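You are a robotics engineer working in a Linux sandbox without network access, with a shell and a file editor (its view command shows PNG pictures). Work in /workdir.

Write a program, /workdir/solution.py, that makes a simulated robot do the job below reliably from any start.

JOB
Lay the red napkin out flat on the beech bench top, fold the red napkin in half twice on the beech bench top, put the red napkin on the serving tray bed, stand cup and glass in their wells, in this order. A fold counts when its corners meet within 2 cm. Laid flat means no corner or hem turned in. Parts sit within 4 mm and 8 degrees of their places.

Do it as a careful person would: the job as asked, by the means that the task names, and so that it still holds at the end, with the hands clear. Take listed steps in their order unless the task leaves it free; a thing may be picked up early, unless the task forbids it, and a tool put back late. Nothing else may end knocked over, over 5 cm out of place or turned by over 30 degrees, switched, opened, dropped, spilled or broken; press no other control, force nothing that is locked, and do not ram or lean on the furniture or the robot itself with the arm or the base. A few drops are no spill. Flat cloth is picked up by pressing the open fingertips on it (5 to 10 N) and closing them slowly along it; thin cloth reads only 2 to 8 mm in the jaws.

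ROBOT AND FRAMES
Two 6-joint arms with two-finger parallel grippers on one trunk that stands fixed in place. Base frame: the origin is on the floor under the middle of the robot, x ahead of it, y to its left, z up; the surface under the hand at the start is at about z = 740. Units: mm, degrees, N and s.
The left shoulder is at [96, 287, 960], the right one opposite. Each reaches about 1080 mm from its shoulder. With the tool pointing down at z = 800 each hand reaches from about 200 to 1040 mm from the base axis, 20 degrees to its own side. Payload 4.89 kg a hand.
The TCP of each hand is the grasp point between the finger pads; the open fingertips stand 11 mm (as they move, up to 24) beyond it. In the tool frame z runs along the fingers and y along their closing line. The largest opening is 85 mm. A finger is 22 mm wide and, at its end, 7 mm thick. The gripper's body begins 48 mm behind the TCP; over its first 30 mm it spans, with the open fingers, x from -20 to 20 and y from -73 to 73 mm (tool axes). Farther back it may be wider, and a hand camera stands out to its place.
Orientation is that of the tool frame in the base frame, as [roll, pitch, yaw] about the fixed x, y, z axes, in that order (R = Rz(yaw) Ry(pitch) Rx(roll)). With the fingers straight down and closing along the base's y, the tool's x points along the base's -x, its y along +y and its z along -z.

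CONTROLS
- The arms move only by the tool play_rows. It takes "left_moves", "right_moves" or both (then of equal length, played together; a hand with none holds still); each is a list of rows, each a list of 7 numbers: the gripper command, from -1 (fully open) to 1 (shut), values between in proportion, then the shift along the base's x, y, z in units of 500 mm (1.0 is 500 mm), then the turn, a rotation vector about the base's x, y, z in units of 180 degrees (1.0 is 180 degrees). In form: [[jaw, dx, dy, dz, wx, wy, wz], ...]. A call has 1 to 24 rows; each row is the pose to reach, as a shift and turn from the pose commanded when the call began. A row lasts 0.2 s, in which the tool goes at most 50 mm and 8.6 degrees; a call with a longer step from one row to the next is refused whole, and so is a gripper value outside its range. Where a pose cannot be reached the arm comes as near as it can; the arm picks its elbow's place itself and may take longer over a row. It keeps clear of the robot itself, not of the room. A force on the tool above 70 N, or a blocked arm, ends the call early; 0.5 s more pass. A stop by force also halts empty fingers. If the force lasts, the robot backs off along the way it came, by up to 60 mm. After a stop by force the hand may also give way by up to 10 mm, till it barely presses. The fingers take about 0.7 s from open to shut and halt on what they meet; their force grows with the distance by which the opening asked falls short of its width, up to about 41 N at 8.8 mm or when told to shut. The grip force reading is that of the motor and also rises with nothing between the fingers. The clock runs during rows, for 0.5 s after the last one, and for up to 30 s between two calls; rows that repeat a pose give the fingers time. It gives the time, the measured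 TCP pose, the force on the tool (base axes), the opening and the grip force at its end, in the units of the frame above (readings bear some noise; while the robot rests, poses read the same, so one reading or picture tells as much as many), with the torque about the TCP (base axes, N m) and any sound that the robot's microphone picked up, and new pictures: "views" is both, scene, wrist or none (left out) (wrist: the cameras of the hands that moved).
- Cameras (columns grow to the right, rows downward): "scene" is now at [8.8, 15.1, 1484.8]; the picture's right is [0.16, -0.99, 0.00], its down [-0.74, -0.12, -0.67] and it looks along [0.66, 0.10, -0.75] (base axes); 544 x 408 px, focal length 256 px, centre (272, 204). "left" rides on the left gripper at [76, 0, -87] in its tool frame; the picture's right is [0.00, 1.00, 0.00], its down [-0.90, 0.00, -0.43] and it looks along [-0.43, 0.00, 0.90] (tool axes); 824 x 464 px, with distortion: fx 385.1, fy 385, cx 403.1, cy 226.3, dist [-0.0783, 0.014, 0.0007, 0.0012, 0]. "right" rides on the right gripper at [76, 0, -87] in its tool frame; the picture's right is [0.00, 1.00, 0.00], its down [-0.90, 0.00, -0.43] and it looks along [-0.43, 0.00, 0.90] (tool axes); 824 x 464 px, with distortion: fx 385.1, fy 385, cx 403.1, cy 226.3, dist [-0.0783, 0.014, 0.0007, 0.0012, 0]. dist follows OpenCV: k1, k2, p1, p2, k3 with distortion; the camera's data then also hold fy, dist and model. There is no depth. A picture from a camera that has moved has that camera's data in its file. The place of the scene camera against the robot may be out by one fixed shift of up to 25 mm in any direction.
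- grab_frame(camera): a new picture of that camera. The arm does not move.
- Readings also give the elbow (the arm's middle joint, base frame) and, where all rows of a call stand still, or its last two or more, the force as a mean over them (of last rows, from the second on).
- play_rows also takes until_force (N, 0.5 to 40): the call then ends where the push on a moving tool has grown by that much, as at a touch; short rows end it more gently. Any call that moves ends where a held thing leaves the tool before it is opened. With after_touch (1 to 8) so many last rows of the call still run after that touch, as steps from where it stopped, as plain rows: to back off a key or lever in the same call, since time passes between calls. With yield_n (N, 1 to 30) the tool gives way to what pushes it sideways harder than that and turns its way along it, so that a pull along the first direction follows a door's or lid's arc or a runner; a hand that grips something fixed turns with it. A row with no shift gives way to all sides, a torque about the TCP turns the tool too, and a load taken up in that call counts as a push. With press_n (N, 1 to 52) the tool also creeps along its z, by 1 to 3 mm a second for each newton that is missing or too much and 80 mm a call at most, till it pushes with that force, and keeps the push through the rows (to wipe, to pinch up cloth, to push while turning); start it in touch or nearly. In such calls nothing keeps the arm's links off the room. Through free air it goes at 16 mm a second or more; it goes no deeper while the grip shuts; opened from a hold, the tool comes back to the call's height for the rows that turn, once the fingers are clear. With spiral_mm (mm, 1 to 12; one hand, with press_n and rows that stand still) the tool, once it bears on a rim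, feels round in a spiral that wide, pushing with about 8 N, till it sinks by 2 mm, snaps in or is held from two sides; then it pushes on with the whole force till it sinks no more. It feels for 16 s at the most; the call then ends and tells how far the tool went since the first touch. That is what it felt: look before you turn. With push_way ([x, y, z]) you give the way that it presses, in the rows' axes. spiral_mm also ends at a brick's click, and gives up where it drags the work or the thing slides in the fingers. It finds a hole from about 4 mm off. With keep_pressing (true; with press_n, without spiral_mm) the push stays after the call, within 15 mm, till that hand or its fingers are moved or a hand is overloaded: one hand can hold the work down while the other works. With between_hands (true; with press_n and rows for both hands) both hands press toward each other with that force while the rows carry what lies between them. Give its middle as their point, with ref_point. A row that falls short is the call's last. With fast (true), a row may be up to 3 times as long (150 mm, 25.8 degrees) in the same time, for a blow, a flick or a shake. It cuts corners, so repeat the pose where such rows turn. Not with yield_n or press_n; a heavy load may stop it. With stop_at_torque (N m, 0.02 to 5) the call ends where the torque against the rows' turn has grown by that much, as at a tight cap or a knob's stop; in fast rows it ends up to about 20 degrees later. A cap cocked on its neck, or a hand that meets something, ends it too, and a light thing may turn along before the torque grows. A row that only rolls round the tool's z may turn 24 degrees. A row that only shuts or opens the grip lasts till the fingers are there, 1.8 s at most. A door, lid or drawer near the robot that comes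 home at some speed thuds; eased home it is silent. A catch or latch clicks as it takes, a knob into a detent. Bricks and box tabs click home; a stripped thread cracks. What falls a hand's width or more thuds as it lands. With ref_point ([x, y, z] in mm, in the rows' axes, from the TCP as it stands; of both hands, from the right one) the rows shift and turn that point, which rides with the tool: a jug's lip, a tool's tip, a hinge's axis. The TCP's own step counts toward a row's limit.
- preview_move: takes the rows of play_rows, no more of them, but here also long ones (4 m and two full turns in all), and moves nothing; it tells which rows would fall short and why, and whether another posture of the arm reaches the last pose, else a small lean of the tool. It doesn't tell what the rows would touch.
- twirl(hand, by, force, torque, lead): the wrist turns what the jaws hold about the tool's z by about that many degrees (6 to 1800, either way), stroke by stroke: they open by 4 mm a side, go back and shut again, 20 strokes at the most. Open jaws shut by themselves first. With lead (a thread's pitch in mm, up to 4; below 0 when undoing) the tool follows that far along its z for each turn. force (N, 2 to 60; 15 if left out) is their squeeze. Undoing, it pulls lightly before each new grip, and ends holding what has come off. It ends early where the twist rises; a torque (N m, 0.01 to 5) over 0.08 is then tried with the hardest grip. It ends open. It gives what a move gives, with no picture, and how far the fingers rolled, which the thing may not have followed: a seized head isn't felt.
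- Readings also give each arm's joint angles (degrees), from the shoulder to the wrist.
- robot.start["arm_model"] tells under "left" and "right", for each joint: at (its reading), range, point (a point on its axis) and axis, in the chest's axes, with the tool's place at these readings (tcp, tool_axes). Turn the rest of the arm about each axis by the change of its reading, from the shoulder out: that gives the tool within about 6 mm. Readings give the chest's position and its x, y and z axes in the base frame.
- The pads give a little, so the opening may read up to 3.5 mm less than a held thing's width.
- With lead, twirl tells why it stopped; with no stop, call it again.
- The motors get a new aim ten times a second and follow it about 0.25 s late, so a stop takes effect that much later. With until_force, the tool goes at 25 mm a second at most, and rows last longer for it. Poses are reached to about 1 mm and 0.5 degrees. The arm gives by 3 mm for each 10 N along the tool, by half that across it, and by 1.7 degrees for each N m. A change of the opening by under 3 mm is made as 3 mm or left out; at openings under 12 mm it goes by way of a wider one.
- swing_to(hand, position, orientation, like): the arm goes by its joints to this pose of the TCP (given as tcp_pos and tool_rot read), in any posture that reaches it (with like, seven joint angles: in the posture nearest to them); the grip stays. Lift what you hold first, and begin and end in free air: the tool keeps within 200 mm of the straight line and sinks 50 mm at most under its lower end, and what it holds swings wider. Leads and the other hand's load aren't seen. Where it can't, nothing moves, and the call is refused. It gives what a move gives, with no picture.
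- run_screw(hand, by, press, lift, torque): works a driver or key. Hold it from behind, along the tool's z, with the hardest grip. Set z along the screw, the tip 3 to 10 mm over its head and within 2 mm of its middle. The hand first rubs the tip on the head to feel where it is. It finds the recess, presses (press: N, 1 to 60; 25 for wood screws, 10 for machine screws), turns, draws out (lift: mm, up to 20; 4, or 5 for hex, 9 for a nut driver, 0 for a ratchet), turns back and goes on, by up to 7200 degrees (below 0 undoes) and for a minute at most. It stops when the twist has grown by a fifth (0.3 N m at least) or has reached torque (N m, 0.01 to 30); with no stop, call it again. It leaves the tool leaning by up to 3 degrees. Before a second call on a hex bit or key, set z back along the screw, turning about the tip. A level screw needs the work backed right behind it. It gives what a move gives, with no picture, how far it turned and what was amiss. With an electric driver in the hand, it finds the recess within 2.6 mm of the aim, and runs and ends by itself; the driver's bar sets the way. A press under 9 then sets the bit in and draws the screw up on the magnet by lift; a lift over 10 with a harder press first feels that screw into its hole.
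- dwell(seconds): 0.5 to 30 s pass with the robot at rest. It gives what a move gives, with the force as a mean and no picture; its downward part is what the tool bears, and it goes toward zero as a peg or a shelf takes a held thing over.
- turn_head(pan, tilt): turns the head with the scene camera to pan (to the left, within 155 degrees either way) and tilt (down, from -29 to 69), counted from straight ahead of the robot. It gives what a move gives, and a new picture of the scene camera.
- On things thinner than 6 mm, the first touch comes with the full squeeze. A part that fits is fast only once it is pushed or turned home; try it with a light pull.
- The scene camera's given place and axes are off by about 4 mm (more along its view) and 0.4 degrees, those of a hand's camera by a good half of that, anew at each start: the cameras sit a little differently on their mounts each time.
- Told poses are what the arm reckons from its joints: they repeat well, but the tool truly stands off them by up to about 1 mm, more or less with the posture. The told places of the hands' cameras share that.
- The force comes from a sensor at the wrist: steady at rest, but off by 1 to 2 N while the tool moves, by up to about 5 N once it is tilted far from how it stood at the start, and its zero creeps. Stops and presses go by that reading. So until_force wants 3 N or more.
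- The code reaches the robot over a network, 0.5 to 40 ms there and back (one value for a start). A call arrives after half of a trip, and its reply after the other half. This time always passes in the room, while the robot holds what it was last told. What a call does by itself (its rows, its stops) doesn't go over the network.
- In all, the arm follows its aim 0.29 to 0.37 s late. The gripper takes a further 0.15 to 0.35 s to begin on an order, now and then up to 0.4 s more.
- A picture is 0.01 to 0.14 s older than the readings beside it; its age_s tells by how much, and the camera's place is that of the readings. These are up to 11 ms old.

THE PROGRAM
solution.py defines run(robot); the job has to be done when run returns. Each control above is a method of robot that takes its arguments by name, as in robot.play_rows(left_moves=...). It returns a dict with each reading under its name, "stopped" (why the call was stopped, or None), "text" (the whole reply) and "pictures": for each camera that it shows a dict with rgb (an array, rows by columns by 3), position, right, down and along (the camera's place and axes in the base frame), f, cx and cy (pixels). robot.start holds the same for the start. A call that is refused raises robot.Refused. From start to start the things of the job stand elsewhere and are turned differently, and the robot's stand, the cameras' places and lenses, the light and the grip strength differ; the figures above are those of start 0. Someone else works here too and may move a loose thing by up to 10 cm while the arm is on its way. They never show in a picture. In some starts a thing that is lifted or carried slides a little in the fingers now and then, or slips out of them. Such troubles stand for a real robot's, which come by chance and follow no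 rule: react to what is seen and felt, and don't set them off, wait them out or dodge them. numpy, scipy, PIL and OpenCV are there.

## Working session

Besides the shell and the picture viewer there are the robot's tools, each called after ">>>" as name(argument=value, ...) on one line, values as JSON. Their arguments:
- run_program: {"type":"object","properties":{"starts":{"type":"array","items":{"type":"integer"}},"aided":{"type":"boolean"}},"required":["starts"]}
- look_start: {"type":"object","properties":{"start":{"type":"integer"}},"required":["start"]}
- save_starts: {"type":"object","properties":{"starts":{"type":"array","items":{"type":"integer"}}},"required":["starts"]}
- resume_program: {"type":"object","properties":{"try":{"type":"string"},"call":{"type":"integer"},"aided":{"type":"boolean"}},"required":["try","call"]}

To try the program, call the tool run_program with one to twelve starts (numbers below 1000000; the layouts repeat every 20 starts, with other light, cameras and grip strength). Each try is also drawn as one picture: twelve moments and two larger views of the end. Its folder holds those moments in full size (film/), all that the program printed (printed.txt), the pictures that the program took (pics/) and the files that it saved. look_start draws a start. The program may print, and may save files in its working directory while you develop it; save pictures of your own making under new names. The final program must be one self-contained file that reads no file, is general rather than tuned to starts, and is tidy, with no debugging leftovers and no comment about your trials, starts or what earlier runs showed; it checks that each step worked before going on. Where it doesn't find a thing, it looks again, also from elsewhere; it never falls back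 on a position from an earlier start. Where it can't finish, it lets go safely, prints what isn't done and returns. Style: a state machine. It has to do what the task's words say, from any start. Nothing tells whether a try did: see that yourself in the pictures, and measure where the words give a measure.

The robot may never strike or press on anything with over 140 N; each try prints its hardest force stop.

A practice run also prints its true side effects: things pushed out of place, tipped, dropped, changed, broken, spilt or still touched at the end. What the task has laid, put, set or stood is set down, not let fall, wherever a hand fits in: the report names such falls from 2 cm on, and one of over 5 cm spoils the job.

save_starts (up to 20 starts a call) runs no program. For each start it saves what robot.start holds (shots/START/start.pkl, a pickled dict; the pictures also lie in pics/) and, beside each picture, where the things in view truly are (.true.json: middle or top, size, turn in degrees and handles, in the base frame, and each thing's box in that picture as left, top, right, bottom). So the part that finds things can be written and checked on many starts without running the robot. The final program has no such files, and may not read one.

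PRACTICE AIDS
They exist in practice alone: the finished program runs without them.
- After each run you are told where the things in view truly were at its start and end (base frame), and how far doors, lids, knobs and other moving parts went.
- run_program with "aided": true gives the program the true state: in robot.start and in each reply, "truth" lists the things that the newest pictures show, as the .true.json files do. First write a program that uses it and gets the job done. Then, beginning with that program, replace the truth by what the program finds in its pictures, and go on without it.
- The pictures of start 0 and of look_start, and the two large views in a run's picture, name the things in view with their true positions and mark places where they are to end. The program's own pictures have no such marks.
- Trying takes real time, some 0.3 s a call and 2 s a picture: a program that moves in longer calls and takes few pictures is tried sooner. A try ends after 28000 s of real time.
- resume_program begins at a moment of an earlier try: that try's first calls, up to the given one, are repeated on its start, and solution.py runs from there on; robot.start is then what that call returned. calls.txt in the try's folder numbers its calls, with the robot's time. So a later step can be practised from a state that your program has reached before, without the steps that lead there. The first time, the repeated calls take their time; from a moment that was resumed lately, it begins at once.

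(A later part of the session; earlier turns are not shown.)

```bash
cd /workdir; cat src/b_vision.py
```

```text
# ------------------------------------------------------------------ pictures and maps

# Mixtures of the logarithms of red, green and blue; all but the first ignore the light's strength.
GREY, TAN, WARM, ORANGE, RED = np.float32([[0.3, 0.4, 0.3], [1, -1, 0], [1, 0, -1], [0, 1, -1], [1, -2, 1]])


class Grid:
    """A level raster over the bench; rows run along x and columns along y."""

    def __init__(self, low, high, cell):
        self.low, self.cell = np.asarray(low, float), cell
        self.shape = tuple(np.ceil((np.asarray(high) - self.low) / cell).astype(int))

    @classmethod
    def around(cls, xy, half, cell):
        return cls(np.asarray(xy[:2]) - half, np.asarray(xy[:2]) + half, cell)

    def xy(self, index):
        return self.low + np.asarray(index, float) * self.cell

    def points(self):
        return self.xy(np.moveaxis(np.indices(self.shape), 0, -1))

    def sample(self, image, xy, outside=0.0):
        index = np.moveaxis((np.asarray(xy) - self.low) / self.cell, -1, 0)
        return ndimage.map_coordinates(image, index.reshape(2, -1), np.float32, order=1,
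                                       cval=outside).reshape(index.shape[1:])

    def blur(self, image, mm):
        return cv2.GaussianBlur(image.astype(np.float32), (0, 0), mm / self.cell)

    def spread(self, image, mask, mm):
        """The local mean of the image over the mask, carried on to where the mask is not."""
        shrink = max(1.0, mm / self.cell / 3)
        small = [cv2.resize(np.float32(part), None, fx=1 / shrink, fy=1 / shrink, interpolation=cv2.INTER_AREA)
                 for part in (image * mask, mask)]
        total, share = [ndimage.gaussian_filter(part, mm / self.cell / shrink) + 1e-3 * part.mean()
                        for part in small]
        return cv2.resize(total / (share + 1e-12), self.shape[::-1])

    def peak(self, image):
        return self.xy(np.unravel_index(np.argmax(image), self.shape))

    def morph(self, mask, operation, mm):
        size = 2 * max(1, round(mm / self.cell)) + 1
        disc = cv2.getStructuringElement(cv2.MORPH_ELLIPSE, (size, size))
        return cv2.morphologyEx(mask.astype(np.uint8), operation, disc) > 0

    def depth(self, mask, border=True):
        """How far each cell of the mask lies from what is not in it."""
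        padded = np.pad(mask, 1, constant_values=not border).astype(np.uint8)
        return cv2.distanceTransform(padded, cv2.DIST_L2, 5)[1:-1, 1:-1] * self.cell

    def outline(self, mask):
        contours = cv2.findContours(mask.astype(np.uint8), cv2.RETR_EXTERNAL, cv2.CHAIN_APPROX_NONE)[0]
        return self.xy(max(contours, key=cv2.contourArea)[:, 0, ::-1])

    def area(self, mask):
        return float(mask.sum() * self.cell ** 2)


class Picture:
    """A hand camera's picture, with the parts that show the robot itself marked as hidden."""

    def __init__(self, data, mounting=np.zeros(4)):
        self.rgb = np.asarray(data["rgb"], np.float32)
        self.axes = np.array([data["right"], data["down"], data["along"]], float)
        self.origin = data["position"] + mounting[:2] @ self.axes[:2]
        self.axes = cv2.Rodrigues(np.array([mounting[3], -mounting[2], 0.0]))[0] @ self.axes
        self.focus = np.array([data["f"], data.get("fy", data["f"])])
        self.centre = np.array([data["cx"], data["cy"]], float)
        self.lens = data.get("dist", [0.0] * 5)
        self.clear = np.ones(self.rgb.shape[:2], np.uint8)

    def project(self, points):
        seen = (points - self.origin) @ self.axes.T
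        x, y = np.moveaxis(np.clip(seen[..., :2] / np.maximum(seen[..., 2:], 1.0), -1.6, 1.6), -1, 0)
        k1, k2, p1, p2, k3 = self.lens
        r2 = x * x + y * y
        gain = 1 + r2 * (k1 + r2 * (k2 + r2 * k3))
        bent = np.stack([x * gain + 2 * p1 * x * y + p2 * (r2 + 2 * x * x),
                         y * gain + p1 * (r2 + 2 * y * y) + 2 * p2 * x * y], -1)
        return bent * self.focus + self.centre

    def hide_fingers(self, gap):
        height, width = self.clear.shape
        inner, top = 1.75 * gap - 14, 258 + 0.2 * gap
        for side in (-1, 1):
            shape = [(inner, top), (inner + 65, top), (inner + 140, top + 75), (inner + 340, height),
                     (inner, height)]
            cv2.fillPoly(self.clear, [np.int32([(self.centre[0] + side * u, v) for u, v in shape])], 0)

    def hide_arm(self, arm):
        for centre, radius in zip(*arm.spheres()):
            distance = (centre - self.origin) @ self.axes[2]
            if distance > 0.6 * norm(centre - self.origin):
                size = self.focus[0] * (radius + 12) * norm(centre - self.origin) / distance ** 2
                cv2.circle(self.clear, tuple(self.project(centre).astype(int).tolist()), int(size), 0, -1)

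    def on_plane(self, xy, height):
        """The colours at these points of a level plane, and a weight that is 0 where they are unseen."""
        points = np.dstack([xy, np.full(xy.shape[:2], BENCH_Z + height)])
        pixels = self.project(points).astype(np.float32)
        colours = cv2.remap(self.rgb, pixels, None, cv2.INTER_LINEAR, borderMode=cv2.BORDER_REPLICATE)
        room = cv2.distanceTransform(np.pad(self.clear, 1), cv2.DIST_L2, 3)[1:-1, 1:-1]
        room = np.clip(cv2.remap(room, pixels, None, cv2.INTER_LINEAR) - 2, 0, 30) / 30
        return colours, room * (300 / np.linalg.norm(points - self.origin, axis=-1)) ** 3


class Map:
    """Pictures laid onto one level plane, as logarithms of their colours."""

    def __init__(self, pictures, grid, height):
        views = [picture.on_plane(grid.points(), height) for picture in pictures]
        self.views = [(np.log(colours + 6), weight ** 3) for colours, weight in views if weight.any()]
        self.total = sum((weight for _, weight in self.views), np.zeros(grid.shape))
        self.grid, self.seen = grid, self.total > 0

    def blend(self, feature):
        """A feature, worked out for each picture alone and averaged in favour of the nearest."""
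        parts = (feature(logs, weight > 0) * weight for logs, weight in self.views)
        return sum(parts, np.zeros(self.grid.shape)) / np.where(self.seen, self.total, 1.0)

    def mix(self, amounts):
        return self.blend(lambda logs, seen: logs @ amounts)

    def contrast(self, mm):
        """Brightness against that of the surroundings."""
        return self.blend(lambda logs, seen: logs @ GREY - self.grid.spread(logs @ GREY, seen, mm))

    def dark_lines(self):
        size = 2 * round(4 / self.grid.cell) + 1
        return self.blend(lambda logs, seen: ndimage.black_tophat(logs @ GREY, size))


# ------------------------------------------------------------------ bench, tray, cup and glass

class Bench:
    """The bench top: the rectangle ahead of the robot over which the tan colour lasts."""

    def __init__(self, pictures):
        grid = Grid((160, -760), (1320, 1100), 4.0)
        view = Map(pictures, grid, 0.0)
        xs, ys = grid.points()[:, 0, 0], grid.points()[0, :, 1]
        tan = view.mix(TAN) * (view.mix(RED) < 0.25)

        def ends(places, band, inside):
            middle = np.searchsorted(places, inside)
            for way in (-1, 1):
                part = band[middle::way]
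                drop = np.argmax(np.r_[np.median(part[:-5] - part[5:], axis=1) > 0.07, True])
                yield places[middle] + way * grid.cell * (drop + 3.5)

        near, far = ends(xs, (tan + 0.25 * view.mix(GREY))[:, (ys > -280) & (ys < 680)], 740)
        right, left = ends(ys, tan[(xs > near + 20) & (xs < near + 600)].T, 100)
        self.low, self.high = np.array([near, right]), np.array([far, left])
        if np.any(self.high - self.low < (500, 900)):
            raise Setback("the bench top was not made out")

    def depth(self, xy):
        return np.minimum(xy - self.low, self.high - xy).min(-1)

    def grid(self, cell):
        return Grid(self.low, self.high, cell)


class Tray:
    """The serving tray; its first axis points from the bed to the wells."""
    HALF, HEIGHT, FLOOR, BED = np.array([165.0, 125.0]), 14.0, 6.0, (-42.0, 0.0)
    BED_HALF, LABELS = 115.0, ((84.0, 58.0), (84.0, -58.0))

    def __init__(self, centre, yaw):
        self.centre, self.yaw = np.array(centre, float), yaw
        self.axes = np.array([heading(yaw), heading(yaw + 90)])

    def at(self, local):
        return self.centre + np.asarray(local) @ self.axes

    def distance(self, xy):
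        beyond = np.abs((xy - self.centre) @ self.axes.T) - self.HALF
        return np.linalg.norm(np.maximum(beyond, 0), axis=-1) + np.minimum(beyond.max(-1), 0)

    @classmethod
    def find(cls, pictures, bench):
        """Fits a rectangle that is darker inside along all its border, with lettering at one end."""
        grid = bench.grid(4.0)
        view = Map(pictures, grid, cls.HEIGHT)
        slopes = np.float32([view.blend(lambda logs, seen: np.gradient(logs @ GREY, axis=k)) for k in (0, 1)])
        slopes /= np.hypot(np.hypot(*slopes), 0.1)
        lettering = grid.blur(np.clip(view.contrast(5), 0, 0.4), 8)
        stencil, guesses = Grid.around((0, 0), 222, 4.0).points() + 2, []
        for yaw in range(0, 180, 2):
            distance = cls((0, 0), yaw).distance(stencil)
            border = np.exp(-(distance / 5) ** 2)
            score = sum(cv2.filter2D(slope, -1, np.float32(normal * border / border.sum() / grid.cell),
                                     borderType=cv2.BORDER_CONSTANT)
                        for slope, normal in zip(slopes, np.gradient(distance)))
            for tray in (cls(grid.peak(score), yaw), cls(grid.peak(score), yaw + 180)):
                guesses.append((score.max() + 2 * grid.sample(lettering, tray.at(cls.LABELS)).min(), tray))
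        score, tray = max(guesses, key=lambda guess: guess[0])
        log('  tray score', round(score, 2), max(g[0] for g in guesses if abs(wrap(g[1].yaw - tray.yaw)) > 20).round(2))  #dev
        if score < 0.3:
            raise Setback("the tray was not found")
        return tray


def trace_circle(grid, image, radius, near, within, gain=None, strict=True):
    """The centre of the circle along which the image, or the given function of its outward slope,
    is greatest; None if too little of it is round."""
    rays = heading(np.arange(0, 360, 5.0)).T
    radii = radius + np.arange(-4, 4.1, 0.25)

    def response(centres, radii):
        points = centres[..., None, None, :] + rays[:, None] * radii[:, None]
        if gain is None:
            return grid.sample(image, points)
        outward = rays[:, None] * 0.75
        return gain(grid.sample(image, points + outward) - grid.sample(image, points - outward))

    centres = Grid.around(near, within, 1.0).points().reshape(-1, 2)
    scores = np.sqrt(np.maximum(response(centres, np.array([radius])), 0)).mean((1, 2))
    centre = centres[np.argmax(scores)]
    found = radii[np.argmax(response(centre, radii), axis=1)]
    terms = np.c_[rays, np.ones(len(rays))]
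    fit = optimize.least_squares(lambda q: terms @ q - found, [0, 0, radius], loss="cauchy", f_scale=0.4)
    log('  circle', radius, fit.x.round(2), 'round', np.mean(np.abs(fit.fun) < 0.9).round(2))  #dev
    if np.mean(np.abs(fit.fun) < 0.9) > (0.55 if strict else 0.35) and abs(fit.x[2] - radius) < (2 if strict else 4):
        return centre + fit.x[:2]
    return None


class Vessel:
    """The cup or the glass: its rim, its well in the tray and where it was seen last."""

    def __init__(self, name, radius, height, well, well_radius):
        self.name, self.radius, self.height = name, radius, height
        self.well, self.well_radius = well, well_radius
        self.xy, self.handle, self.floor = None, None, 0.0
        self.parked = self.served = False

    def trace_well(self, picture, near):
        grid = Grid.around(near, 65, 0.5)
        grey = grid.blur(Map([picture], grid, Tray.HEIGHT).mix(GREY), 0.5)
        return trace_circle(grid, grey, self.well_radius, near, 28, lambda slope: slope)


class Cup(Vessel):
    def __init__(self):
        super().__init__("cup", 28.0, 55.0, (119.0, 58.0), 19.2)

    def search(self, pictures, grid, allowed):
        orange = grid.blur(np.minimum(Map(pictures, grid, 0.8 * self.height).mix(ORANGE), 1.0), 16)
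        orange = (orange - np.median(orange)) * allowed
        return grid.peak(orange) if orange.max() > 0.15 else None

    def trace(self, picture, near, strict=True):
        grid = Grid.around(near, 80, 0.5)
        view = Map([picture], grid, self.floor + self.height)
        tints = [grid.blur(view.mix(amounts), 0.5) for amounts in (TAN, ORANGE)]
        orange = np.minimum(np.hypot(*[tint - np.median(tint[view.seen]) for tint in tints]), 0.35)
        centre = trace_circle(grid, orange, self.radius, near, 27, lambda slope: -slope, strict)
        if strict and centre is not None:
            angles = np.arange(0, 360, 3.0)
            spokes = centre + heading(angles).T[:, None] * np.arange(32, 44)[:, None]
            self.handle = angles[np.argmax(grid.sample(orange, spokes).mean(1))]
        return centre


class Glass(Vessel):
    def __init__(self):
        super().__init__("glass", 24.3, 76.0, (119.0, -58.0), 23.5)

    def search(self, pictures, grid, allowed):
        """A dark ring that is dark in each of its eighths."""
        lines = grid.blur(np.minimum(Map(pictures, grid, self.height).dark_lines(), 0.5), 1.5)
        stencil = Grid.around((0, 0), 20.5 * grid.cell, grid.cell).points() + grid.cell / 2
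        ring = np.abs(np.linalg.norm(stencil, axis=-1) - self.radius) < 1.5
        eighth = np.floor(np.arctan2(stencil[..., 1], stencil[..., 0]) * 4 / np.pi) % 8
        arcs = [np.float32(ring & (eighth == k)) for k in range(8)]
        score = np.sort([cv2.filter2D(lines, -1, arc / arc.sum()) for arc in arcs], axis=0)[1] * allowed
        log('  glass score', score.max().round(3), (score * (np.linalg.norm(grid.points() - grid.peak(score), axis=-1) > 60)).max().round(3))  #dev
        return grid.peak(score) if score.max() > 0.07 else None

    def trace(self, picture, near, strict=True):
        grid = Grid.around(near, 65, 0.5)
        lines = grid.blur(Map([picture], grid, self.floor + self.height).dark_lines(), 0.7)
        return trace_circle(grid, lines, self.radius, near, 27, strict=strict)


# ------------------------------------------------------------------ the napkin

class Cloth:
    """The napkin's outline: what is red, with the white stripes that adjoin it."""

    def __init__(self, pictures, bench, grid, height=2.0):
        self.grid = grid
        view = Map(pictures, grid, height)
        self.on_bench = bench.depth(grid.points()) > 3
        self.seen = view.seen & self.on_bench
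        self.red = view.mix(RED) > 0.45
        bridged = grid.morph(grid.morph(self.red & self.seen, cv2.MORPH_OPEN, 3), cv2.MORPH_CLOSE, 8)
        mask = grid.morph(bridged | (view.blend(self.likeness) > 0.5), cv2.MORPH_CLOSE, 2) & self.seen
        mask = grid.morph(ndimage.binary_fill_holes(mask), cv2.MORPH_OPEN, 1)
        labels, count = ndimage.label(mask)
        reds = ndimage.sum(self.red, labels, range(1, count + 1))
        if not count or reds.max() * grid.cell ** 2 < 1500:
            raise Setback("the napkin is not in view")
        self.mask = labels == 1 + np.argmax(reds)
        self.area, self.outline = grid.area(self.mask), grid.outline(self.mask)
        self.centre = grid.points()[self.mask].mean(0)

    def likeness(self, logs, seen):
        """0 on the ground and 1 on the cloth."""
        grid, seen = self.grid, seen & self.on_bench
        red = grid.morph((logs @ RED > 0.45) & seen, cv2.MORPH_OPEN, 3)
        if not red.any():
            return np.zeros(grid.shape)
        away = grid.depth(~red, border=False)
        ground = seen & (away > 18)
        ground &= ~grid.morph(logs @ ORANGE > np.median(logs[ground] @ ORANGE) + 0.25, cv2.MORPH_DILATE, 5)
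        base = grid.spread(logs @ RED, ground, 25)
        reddish = (logs @ RED - base) / np.maximum(grid.spread(logs @ RED, red, 15) - base, 0.5)
        pale = (grid.spread(logs @ WARM, ground, 25) - logs @ WARM) / 0.36
        bright = (logs[..., 2] - grid.spread(logs[..., 2], red, 15)) / 0.8
        on_dark = grid.spread(logs[..., 1], ground, 25) < grid.spread(logs[..., 1], red, 15) + 0.35
        white = np.where(on_dark, bright - 0.15, np.minimum(pale, bright))
        return (np.clip(1.25 * reddish - 0.125, 0, 1) + np.clip(1.25 * white - 0.125, 0, 1)) * (away < 20)

    def unseen_edge(self):
        """The points of the outline beyond which the napkin may go on out of view."""
        blind = self.grid.morph(self.on_bench & ~self.seen, cv2.MORPH_DILATE, 5)
        return self.outline[self.grid.sample(np.float32(blind), self.outline, outside=1.0) > 0.5]

    def outward(self, xy, radius=40.0):
        """The direction in which the cloth ends at this point of its outline."""
        points = self.grid.points()[self.mask]
        return unit(xy - points[np.linalg.norm(points - xy, axis=1) < radius].mean(0))

    def border(self, xy, inward):
        """Where the line through xy in this direction first meets the cloth, as the mean over a finger's width."""
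        line = xy + np.arange(-250, 250, 0.5)[:, None] * inward
        lines = line + np.arange(-10, 11, 2.5)[:, None, None] * left_of(inward)
        inside = self.grid.sample(np.float32(self.mask), lines) > 0.5
        firsts = inside.argmax(1)[inside.any(1)]
        return line[int(np.median(firsts))] if len(firsts) else xy

    def corner(self, near, first, second):
        """The corner near this point from which the cloth spreads in these two directions."""
        side = self.border(near + 45 * first, second)
        end = self.border(side + 25 * second, first)
        return end + second * ((self.border(end + 22 * first, second) - end) @ second)

    def flap(self):
        """The tips to either side of the outline's deepest notch, the nearer one first; None without a notch."""
        hull = cv2.convexHull(np.float32(self.outline))
        depths = [cv2.pointPolygonTest(hull, point.tolist(), True) for point in self.outline]
        notch, tips = self.outline[np.argmax(depths)], cv2.approxPolyDP(hull, 9, True)[:, 0].astype(float)
        ends = min(zip(tips, np.roll(tips, 1, 0)), key=lambda ends: cdist([notch], np.linspace(*ends, 40)).min())
        return sorted(ends, key=lambda tip: norm(tip - notch)) if max(depths) > 15 else None

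    def has_moved_in(self, picture):
        """Whether this picture's red matches the napkin's clearly better some way off than in place."""
        view = Map([picture], self.grid, 2.0)
        seen = view.seen & self.on_bench
        now = np.float32(np.where(view.mix(RED) > 0.45, 1, -1) * seen)
        reach = int(110 / self.grid.cell)
        before = np.pad(np.float32(np.where(self.red & self.mask, 1, -1)), reach, constant_values=-1)
        agreement = cv2.matchTemplate(before, now, cv2.TM_CCORR) * self.grid.cell ** 2 / 2
        near = int(6 / self.grid.cell)
        in_place = agreement[reach - near:reach + near + 1, reach - near:reach + near + 1].max()
        log('  gain', round(agreement.max() - in_place), 'wrong', round(self.grid.area(seen) / 2 - in_place))  #dev
        return agreement.max() - in_place > 1500


class Quad:
    """An outline taken as four sides; side k runs anticlockwise from corner k to the next."""

    def __init__(self, cloth):
        outline = cloth.outline
        if cv2.contourArea(np.float32(outline), oriented=True) < 0:
            outline = outline[::-1]
        yaw = cv2.minAreaRect(np.float32(outline))[2]
        ends = [np.argmax(outline @ heading(yaw + 45 + 90 * k)) for k in range(4)]
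        self.tips = outline[ends]
        self.edges = [outline[(a + np.arange((b - a) % len(outline) + 1)) % len(outline)]
                      for a, b in zip(ends, np.roll(ends, -1))]
        self.corners = np.array([self.meeting(k) for k in range(4)])
        self.bluntness = cdist(self.corners, outline).min(1)
        self.sides = np.linalg.norm(np.roll(self.corners, -1, 0) - self.corners, axis=1)
        self.diagonals = np.linalg.norm(self.corners[:2] - self.corners[2:], axis=1)
        middles = [edge[len(edge) // 7:len(edge) - len(edge) // 7] for edge in self.edges]
        self.dents = np.array([((edge - self.corners[k]) @ left_of(self.along(k))).max()
                               for k, edge in enumerate(middles)])
        self.area, self.centre = cloth.area, self.corners.mean(0)

    def meeting(self, k):
        """Where the sides would meet if they ran on straight to this corner."""
        normals, offsets = [], []
        for edge in (self.edges[k - 1], self.edges[k]):
            distance = np.linalg.norm(edge - self.tips[k], axis=1)
            points = edge[(distance > 12) & (distance < 70)]
            if len(points) < 10:
                return self.tips[k]
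            line = cv2.fitLine(np.float32(points), cv2.DIST_FAIR, 0, 0.01, 0.01).ravel()
            normals.append(left_of(line[:2]))
            offsets.append(normals[-1] @ line[2:])
        return np.linalg.solve(normals, offsets) if abs(np.linalg.det(normals)) > 0.4 else self.tips[k]

    def corner(self, k):
        return self.corners[k % 4]

    def along(self, k):
        return unit(self.corner(k + 1) - self.corner(k))

    def on_side(self, k, share=0.5):
        """The outline's point across from this share of the way along a side."""
        aim = self.corner(k) + share * (self.corner(k + 1) - self.corner(k))
        edge, inward = self.edges[k % 4] - aim, left_of(self.along(k))
        near = np.argsort(np.abs(edge @ self.along(k)))[:15]
        return aim + inward * np.median(edge[near] @ inward)
```

```bash
cd /workdir; cat src/a_motion.py; cat dev/ed.py; cat dev/c2.py
```

```text
import collections
import contextlib
import itertools

import cv2
import numpy as np
from scipy import ndimage, optimize
from scipy.spatial.distance import cdist
from scipy.spatial.transform import Rotation

HANDS = ("left", "right")
SIDE = {"left": 1, "right": -1}
BENCH_Z = 740.0
TIP = 24.0          # from the TCP to the ends of the shut fingers
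OPEN = 85.0
NAPKIN = 350.0      # the length of its hems
HOVER = 60.0        # from where the fingers come down on cloth
UP = np.array([0.0, 0.0, 1.0])


class Setback(Exception):
    """A step did not work; the state machine looks again and decides anew."""


class Missed(Setback):
    """A pinch came up empty and has been opened again."""


# ------------------------------------------------------------------ geometry

def unit(v):
    v = np.asarray(v, float)
    return v / max(np.linalg.norm(v), 1e-9)


def norm(v):
    return float(np.linalg.norm(v))


def bearing(v):
    return float(np.degrees(np.arctan2(v[1], v[0])))


def heading(degrees):
    return np.array([np.cos(np.radians(degrees)), np.sin(np.radians(degrees))])


def left_of(v):
    return np.array([-v[1], v[0]])


def wrap(degrees, period=360.0):
    return (degrees + period / 2) % period - period / 2


def other(hand):
    return HANDS[hand == "left"]


def pose(xy, height, yaw, lean=(0.0, 0.0)):
    """A hand's pose: where the shut fingertips are (height over the bench), the way its
    camera faces (the jaws close across it), and the degrees the fingertips swing along x and y."""
    return np.array([xy[0], xy[1], BENCH_Z + height, yaw, lean[0], lean[1]], float)


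def shifted(p, xy=(0.0, 0.0), up=0.0):
    return p + [xy[0], xy[1], up, 0, 0, 0]


def at_height(p, height):
    return shifted(p, up=BENCH_Z + height - p[2])


def height_of(p):
    return p[2] - BENCH_Z


def middle_of(poses):
    return np.mean([p[:2] for p in poses.values()], axis=0)


def ways_through(stances):
    """For each hand its poses, from a list of both hands' poses."""
    return {h: [stance[h] for stance in stances] for h in stances[0]}


def turned(v, degrees):
    c, s = heading(degrees)
    return c * v + s * left_of(v)


def tool_axes(p):
    c, s = heading(p[3])
    upright = np.array([[-c, -s, 0.0], [-s, c, 0.0], [0.0, 0.0, -1.0]])
    return cv2.Rodrigues(np.radians([p[5], -p[4], 0.0]))[0] @ upright


# ------------------------------------------------------------------ the arms' shape

class Arm:
    """Where the links of one arm stand for a pose of its hand."""
    UPPER, FORE, OFFSET, WRIST, TOOL = 425.0, 392.0, 134.0, 100.0, 242.0
    SILL_Z, SILL_DEPTH = 960.0, 65.0
    walls = np.array([np.inf, np.inf])      # behind the bench and to its left, once it has been seen

    def __init__(self, hand, p):
        self.side, self.p, self.axes = SIDE[hand], p, tool_axes(p)
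        self.base = self.base_of(hand)
        z = self.axes[:, 2]
        self.wrist = p[:3] - (TIP + self.TOOL) * z
        out = (self.wrist - self.base)[:2]
        self.azimuth = bearing(out) + self.side * np.degrees(
            np.arcsin(min(1.0, self.OFFSET / norm(out))))
        c, s = heading(self.azimuth)
        self.ahead, self.across = np.array([c, s, 0.0]), np.array([-s, c, 0.0])
        self.knuckle = unit([-z[2] * c, -z[2] * s, z[0] * c + z[1] * s])
        end = self.wrist - self.WRIST * self.knuckle - self.base
        self.span = np.array([end @ self.ahead, end[2]])
        roll = bearing([-self.axes[:, 0] @ self.knuckle, self.axes[:, 1] @ -self.knuckle])
        self.roll = p[3] - self.azimuth + wrap(roll - p[3] + self.azimuth)

    @staticmethod
    def base_of(hand):
        return np.array([60.0, 420.0 * SIDE[hand], 960.0])

    def spare_reach(self):
        return min(self.UPPER + self.FORE - 8 - norm(self.span), self.span[0] - 170)

    def is_reachable(self):
        return self.spare_reach() >= 0 and abs(self.roll) <= 171 and self.clears_walls()

    def is_possible(self):
        """Whether the pose is reachable with the gripper's body and camera well above the bench."""
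        x, y, z = self.axes[2]
        lowest = min(80 * x - 125 * z - 20 * abs(y) - 32, -80 * z - 52 * abs(y) - 20)
        return height_of(self.p) + lowest > 16 and self.is_reachable()

    def clears_walls(self):
        if np.all(self.wrist[:2] < self.walls - 330):
            return True
        centres, radii = self.spheres()
        room = self.walls - centres[:, :2] - radii[:, None]
        room[np.abs(centres[:, 2] - self.SILL_Z) < radii + 45, 1] -= self.SILL_DEPTH
        return room.min() > 15

    def spheres(self):
        """Centres and radii of balls that together cover the forearm, wrist, gripper and camera."""
        x, y, z = self.axes.T
        d = min(norm(self.span), self.UPPER + self.FORE)
        rise = bearing(self.span) + np.degrees(np.arccos(np.clip(
            (d * d + self.UPPER ** 2 - self.FORE ** 2) / (2 * d * self.UPPER), -1, 1)))
        c, s = heading(rise)
        elbow = self.base + self.UPPER * (c * self.ahead + s * UP)
        inward = -self.side * self.across
        end = self.base + self.span[0] * self.ahead + self.span[1] * UP
        joint, tip = end + self.OFFSET * inward, self.p[:3]
        rods = [(elbow, elbow + 150 * inward, 60, 4), (elbow, end, 46, 10),
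                (end - 25 * inward, joint, 44, 5), (joint - 25 * self.knuckle, self.wrist, 44, 4),
                (self.wrist - 25 * z, tip - 115 * z, 44, 6),
                (tip - 80 * z - 52 * y, tip - 80 * z + 52 * y, 24, 4),
                (tip - 40 * z - 35 * y, tip - 40 * z + 35 * y, 18, 3),
                (tip - 125 * z + 80 * x - 20 * y, tip - 125 * z + 80 * x + 20 * y, 32, 2)]
        centres = [a + (b - a) * np.linspace(0, 1, n)[:, None] for a, b, _, n in rods]
        return np.vstack(centres), np.concatenate([[r] * n for _, _, r, n in rods])


def clearance(left, right):
    (a, ra), (b, rb) = Arm("left", left).spheres(), Arm("right", right).spheres()
    return float((cdist(a, b) - ra[:, None] - rb).min())


def room_beside(hand, p, poses):
    """The clearance between the arms with this hand at p and the other one where poses has it."""
    return clearance(**{**poses, hand: p})


def within_reach(hand, p, most=40.0):
    """The pose itself, or with the fingers swung as far as the arm needs to get there and keep off the wall."""
    swings = np.arange(0.0, most + 1, 4.0)[:, None]
    out = p[:2] - Arm.base_of(hand)[:2]
    reaching = p + swings * np.r_[0, 0, 0, 0, unit(out) * np.sign(norm(out) - 500)]
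    p = next((q for q in reaching if Arm(hand, q).spare_reach() >= 6), p)
    return next((q for q in p + swings * [0, 0, 0, 0, 0, 1] if Arm(hand, q).clears_walls()), p)


def nearest_yaw(hand, p, period=360.0, prefer=None):
    """The same grip, turned by whole periods so that the wrist stays within its range."""
    middle = Arm(hand, p).azimuth
    yaws = [y for y in p[3] + period * np.arange(-8, 9) if abs(y - middle) <= 162]
    prefer = middle if prefer is None else prefer
    q = p.copy()
    q[3] = min(yaws, key=lambda y: abs(y - prefer)) if yaws else middle + wrap(p[3] - middle)
    return q


def looking_down(xy, height, yaw, back=12.0):
    """The pose that holds the hand's camera at this height over xy, with the fingers swung back out of its view."""
    p = pose(xy, height, yaw, -back * heading(yaw))
    p[:3] -= tool_axes(p) @ [76.0, 0.0, -87.0 - TIP]
    return p


# ------------------------------------------------------------------ moving

class Hands:
    """Moves both hands along straight legs, after checking reach and the room between the arms."""
    ROOM, TRAVEL_HEIGHT = 15.0, 120.0
    REST = {h: pose((430, 480 * SIDE[h]), 320, 0) for h in HANDS}

    def __init__(self, robot):
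        self.robot, self.reading = robot, dict(robot.start)
        self.jaw = {h: min(self.gap(h), OPEN) if self.gap(h) > 12 else 0.0 for h in HANDS}
        self.holding = {h: None for h in HANDS}
        self.mounting = {h: np.zeros(4) for h in HANDS}

    def call(self, control, **arguments):
        try:
            reply = getattr(self.robot, control)(**arguments)
        except self.robot.Refused as refusal:
            raise Setback(f"refused: {refusal}") from None
        self.reading.update(reply)
        return reply

    def gap(self, hand):
        return self.reading[hand + "_finger_gap"]

    def force(self, hand):
        return np.array(self.reading[hand + "_force"], float)

    def pose(self, hand):
        axes = Rotation.from_euler("xyz", self.reading[hand + "_tool_rot"], degrees=True).as_matrix()
        z = axes[:, 2]
        lean = unit(z[:2]) * np.degrees(np.arccos(np.clip(-z[2], -1, 1)))
        upright = cv2.Rodrigues(np.radians([-lean[1], lean[0], 0.0]))[0] @ axes
        p = np.r_[self.reading[hand + "_tcp_pos"] + TIP * z, bearing(-upright[:, 0]), lean]
        arm = Arm(hand, p)
        p[3] += wrap(arm.roll) - arm.roll
        return p

    def poses(self):
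        return {h: self.pose(h) for h in HANDS}

    def picture(self, hand):
        picture = Picture(self.call("grab_frame", camera=hand)["pictures"][hand], self.mounting[hand])
        picture.hide_fingers(self.gap(hand))
        picture.hide_arm(Arm(other(hand), self.pose(other(hand))))
        return picture

    @staticmethod
    def rows(start, ways, step):
        """For each hand the poses, row by row, that lead from start through its waypoints."""
        rows, last = {h: [] for h in ways}, dict(start)
        for goals in zip(*ways.values()):
            changes = {h: goal - last[h] for h, goal in zip(ways, goals)}
            count = int(np.ceil(max(max((norm(c[:3]) + 0.42 * norm(c[4:])) / step,
                                        (abs(c[3]) + norm(c[4:])) / 7.5, 1) for c in changes.values())))
            for h, change in changes.items():
                rows[h] += [last[h] + change * k / count for k in range(1, count + 1)]
                last[h] = rows[h][-1]
        return rows

    @classmethod
    def is_free(cls, start, ways, step=45.0, test=Arm.is_possible):
        rows = cls.rows(start, ways, step)
        least = min(cls.ROOM, clearance(start["left"], start["right"]) - 1)
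        for poses in zip(*rows.values()):
            now = {**start, **dict(zip(rows, poses))}
            if not all(norm(now[h] - start[h]) < 25 or test(Arm(h, now[h])) for h in rows):
                return False
            if clearance(now["left"], now["right"]) < least:
                return False
        return True

    def play(self, rows, gaps, **options):
        """Plays rows of poses and openings; tells whether a touch ended them."""
        total = len(next(iter(rows.values())))
        for first in range(0, total, 24):
            moves = {}
            for h in rows:
                now = self.pose(h)
                axes = tool_axes(now)
                moves[h + "_moves"] = []
                for p, gap in zip(rows[h][first:first + 24], gaps[h][first:first + 24]):
                    goal = tool_axes(p)
                    shift = (p[:3] - TIP * goal[:, 2]) - (now[:3] - TIP * axes[:, 2])
                    turn = Rotation.from_matrix(goal @ axes.T).as_rotvec()
                    moves[h + "_moves"].append([1 - 2 * gap / OPEN, *shift / 500, *turn / np.pi])
                    self.jaw[h] = gap
            reply = self.call("play_rows", **moves, **options)
            if reply["stopped"] and "until_force" in options:
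                return True
            if "left the tool" in str(reply["stopped"]) and not any(self.holding.values()):
                rest = first + np.argmin(sum(cdist([self.pose(h)], rows[h][first:first + 24]) for h in rows))
                return self.play(*[{h: part[h][rest:] for h in rows} for part in (rows, gaps)], **options)
            if reply["stopped"]:
                raise Setback(f"stopped: {reply['stopped']}")
            if any(norm(self.pose(h)[:2] - rows[h][:first + 24][-1][:2]) > 15 for h in rows):
                raise Setback("a hand fell short of its aim")
        return False

    def move(self, ways, step=42.0, gap=None, short=False, **options):
        """Takes each hand named in ways through its list of poses; a short move up or down is always made."""
        start = self.poses()
        if not short and not self.is_free(start, ways):
            log('NOT FREE', start, ways)  #dev
            raise Setback("the way is out of reach or too near the other arm")
        rows = self.rows(start, ways, step)
        gaps = {h: [self.jaw[h] if gap is None else gap] * len(rows[h]) for h in rows}
        return self.play(rows, gaps, **options)

    def overhead(self, hand, first, last, bend):
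        """Up, across and down; with a bend, the arm swings round at its first or its last reach."""
        ends = [at_height(p, max(height_of(p), self.TRAVEL_HEIGHT)) for p in (first, last)]
        if bend is not None:
            base, via = Arm.base_of(hand)[:2], np.mean(ends, axis=0)
            via[:2] = base + norm(ends[bend][:2] - base) * unit(ends[1 - bend][:2] - base)
            ends.insert(1, via)
        return [within_reach(hand, p) for p in ends] + [last]

    def route(self, goals, start=None):
        """The moves that take empty hands to their goals, high over the bench; None if there are none."""
        start = start or self.poses()
        idle = {h: self.REST[h] for h in HANDS if h not in goals and not self.holding[h]}
        rests = {h: self.REST[h] for h in goals}
        singly, resting = [[{h: p} for h, p in poses.items()] for poses in (goals, {**rests, **idle})]
        orders = [[goals], [{**goals, **idle}], [idle, goals], singly, singly[::-1], [{**rests, **idle}, goals],
                  [rests, *singly], [rests, *singly[::-1]], [*resting, goals], [*resting[::-1], goals]]
        for bend, order in itertools.product((None, 0, 1), orders):
            now, moves = dict(start), []
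            for stage in filter(None, order):
                moves.append({h: self.overhead(h, now[h], goal, bend) for h, goal in stage.items()})
                if not self.is_free(now, moves[-1]):
                    break
                now.update(stage)
            else:
                return moves
        return None

    def travel(self, goals, gap=OPEN):
        moves = self.route(goals)
        if moves is None:
            log('NO ROUTE', self.poses(), goals)  #dev
            raise Setback("no free way for the hands")
        for ways in moves:
            self.move(ways, step=48.0, gap=gap)

    def grip(self, hands, openings, **options):
        """Runs the jaws through these openings where the hands stand."""
        return self.play({h: [self.pose(h)] * len(openings) for h in hands},
                         {h: list(openings) for h in hands}, **options)
import os
os.chdir('/workdir/src')
def sub(f,a,b):
    s=open(f).read(); assert s.count(a)==1,(f,a,s.count(a)); open(f,'w').write(s.replace(a,b))
def cut(f,a,b,new):
    s=open(f).read(); i=s.index(a); j=s.index(b,i) if b else len(s); open(f,'w').write(s[:i]+new+s[j:])
from sn import *
import re
def cloth_at(d,tag,idx,cell=1.5,level=2.0):
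    t0,t1,oc=moments(d,tag)[idx]
    P=[loadpic(f) for t,f in timed(d) if t0<t<=t1+0.05 and 'scene' not in f]
    L=[l for l in open(d+'/log.txt') if l.startswith('layout')][0]; n=[float(x) for x in re.findall(r'-?\d+\.?\d*',L)]
    b=Bench.__new__(Bench); b.low,b.high=np.array(n[:2]),np.array(n[2:4])
    c=(oc[:,:2].min(0)+oc[:,:2].max(0))/2
    cl=Cloth(P,b,Grid.around(c,380,3.0)); g=Grid(cl.outline.min(0)-60,cl.outline.max(0)+60,cell)
    return Cloth(P,b,g,level),P,oc
if __name__=='__main__':
    ims=[]
    for a in sys.argv[2:]:
        s,i=a.split(':'); cl,P,oc=cloth_at(f'/workdir/runs/{sys.argv[1]}_start{s}','inspected',int(i))
        im=colour(P,cl.grid,2.0).copy()
        for q in cl.outline: im[tuple(((q-cl.grid.low)/cl.grid.cell).round().astype(int))]=(0,255,0)
        ims.append(cv2.resize(im[::-1,::-1],(520,520)))
    cv2.imwrite('m.png',np.hstack(ims))
```

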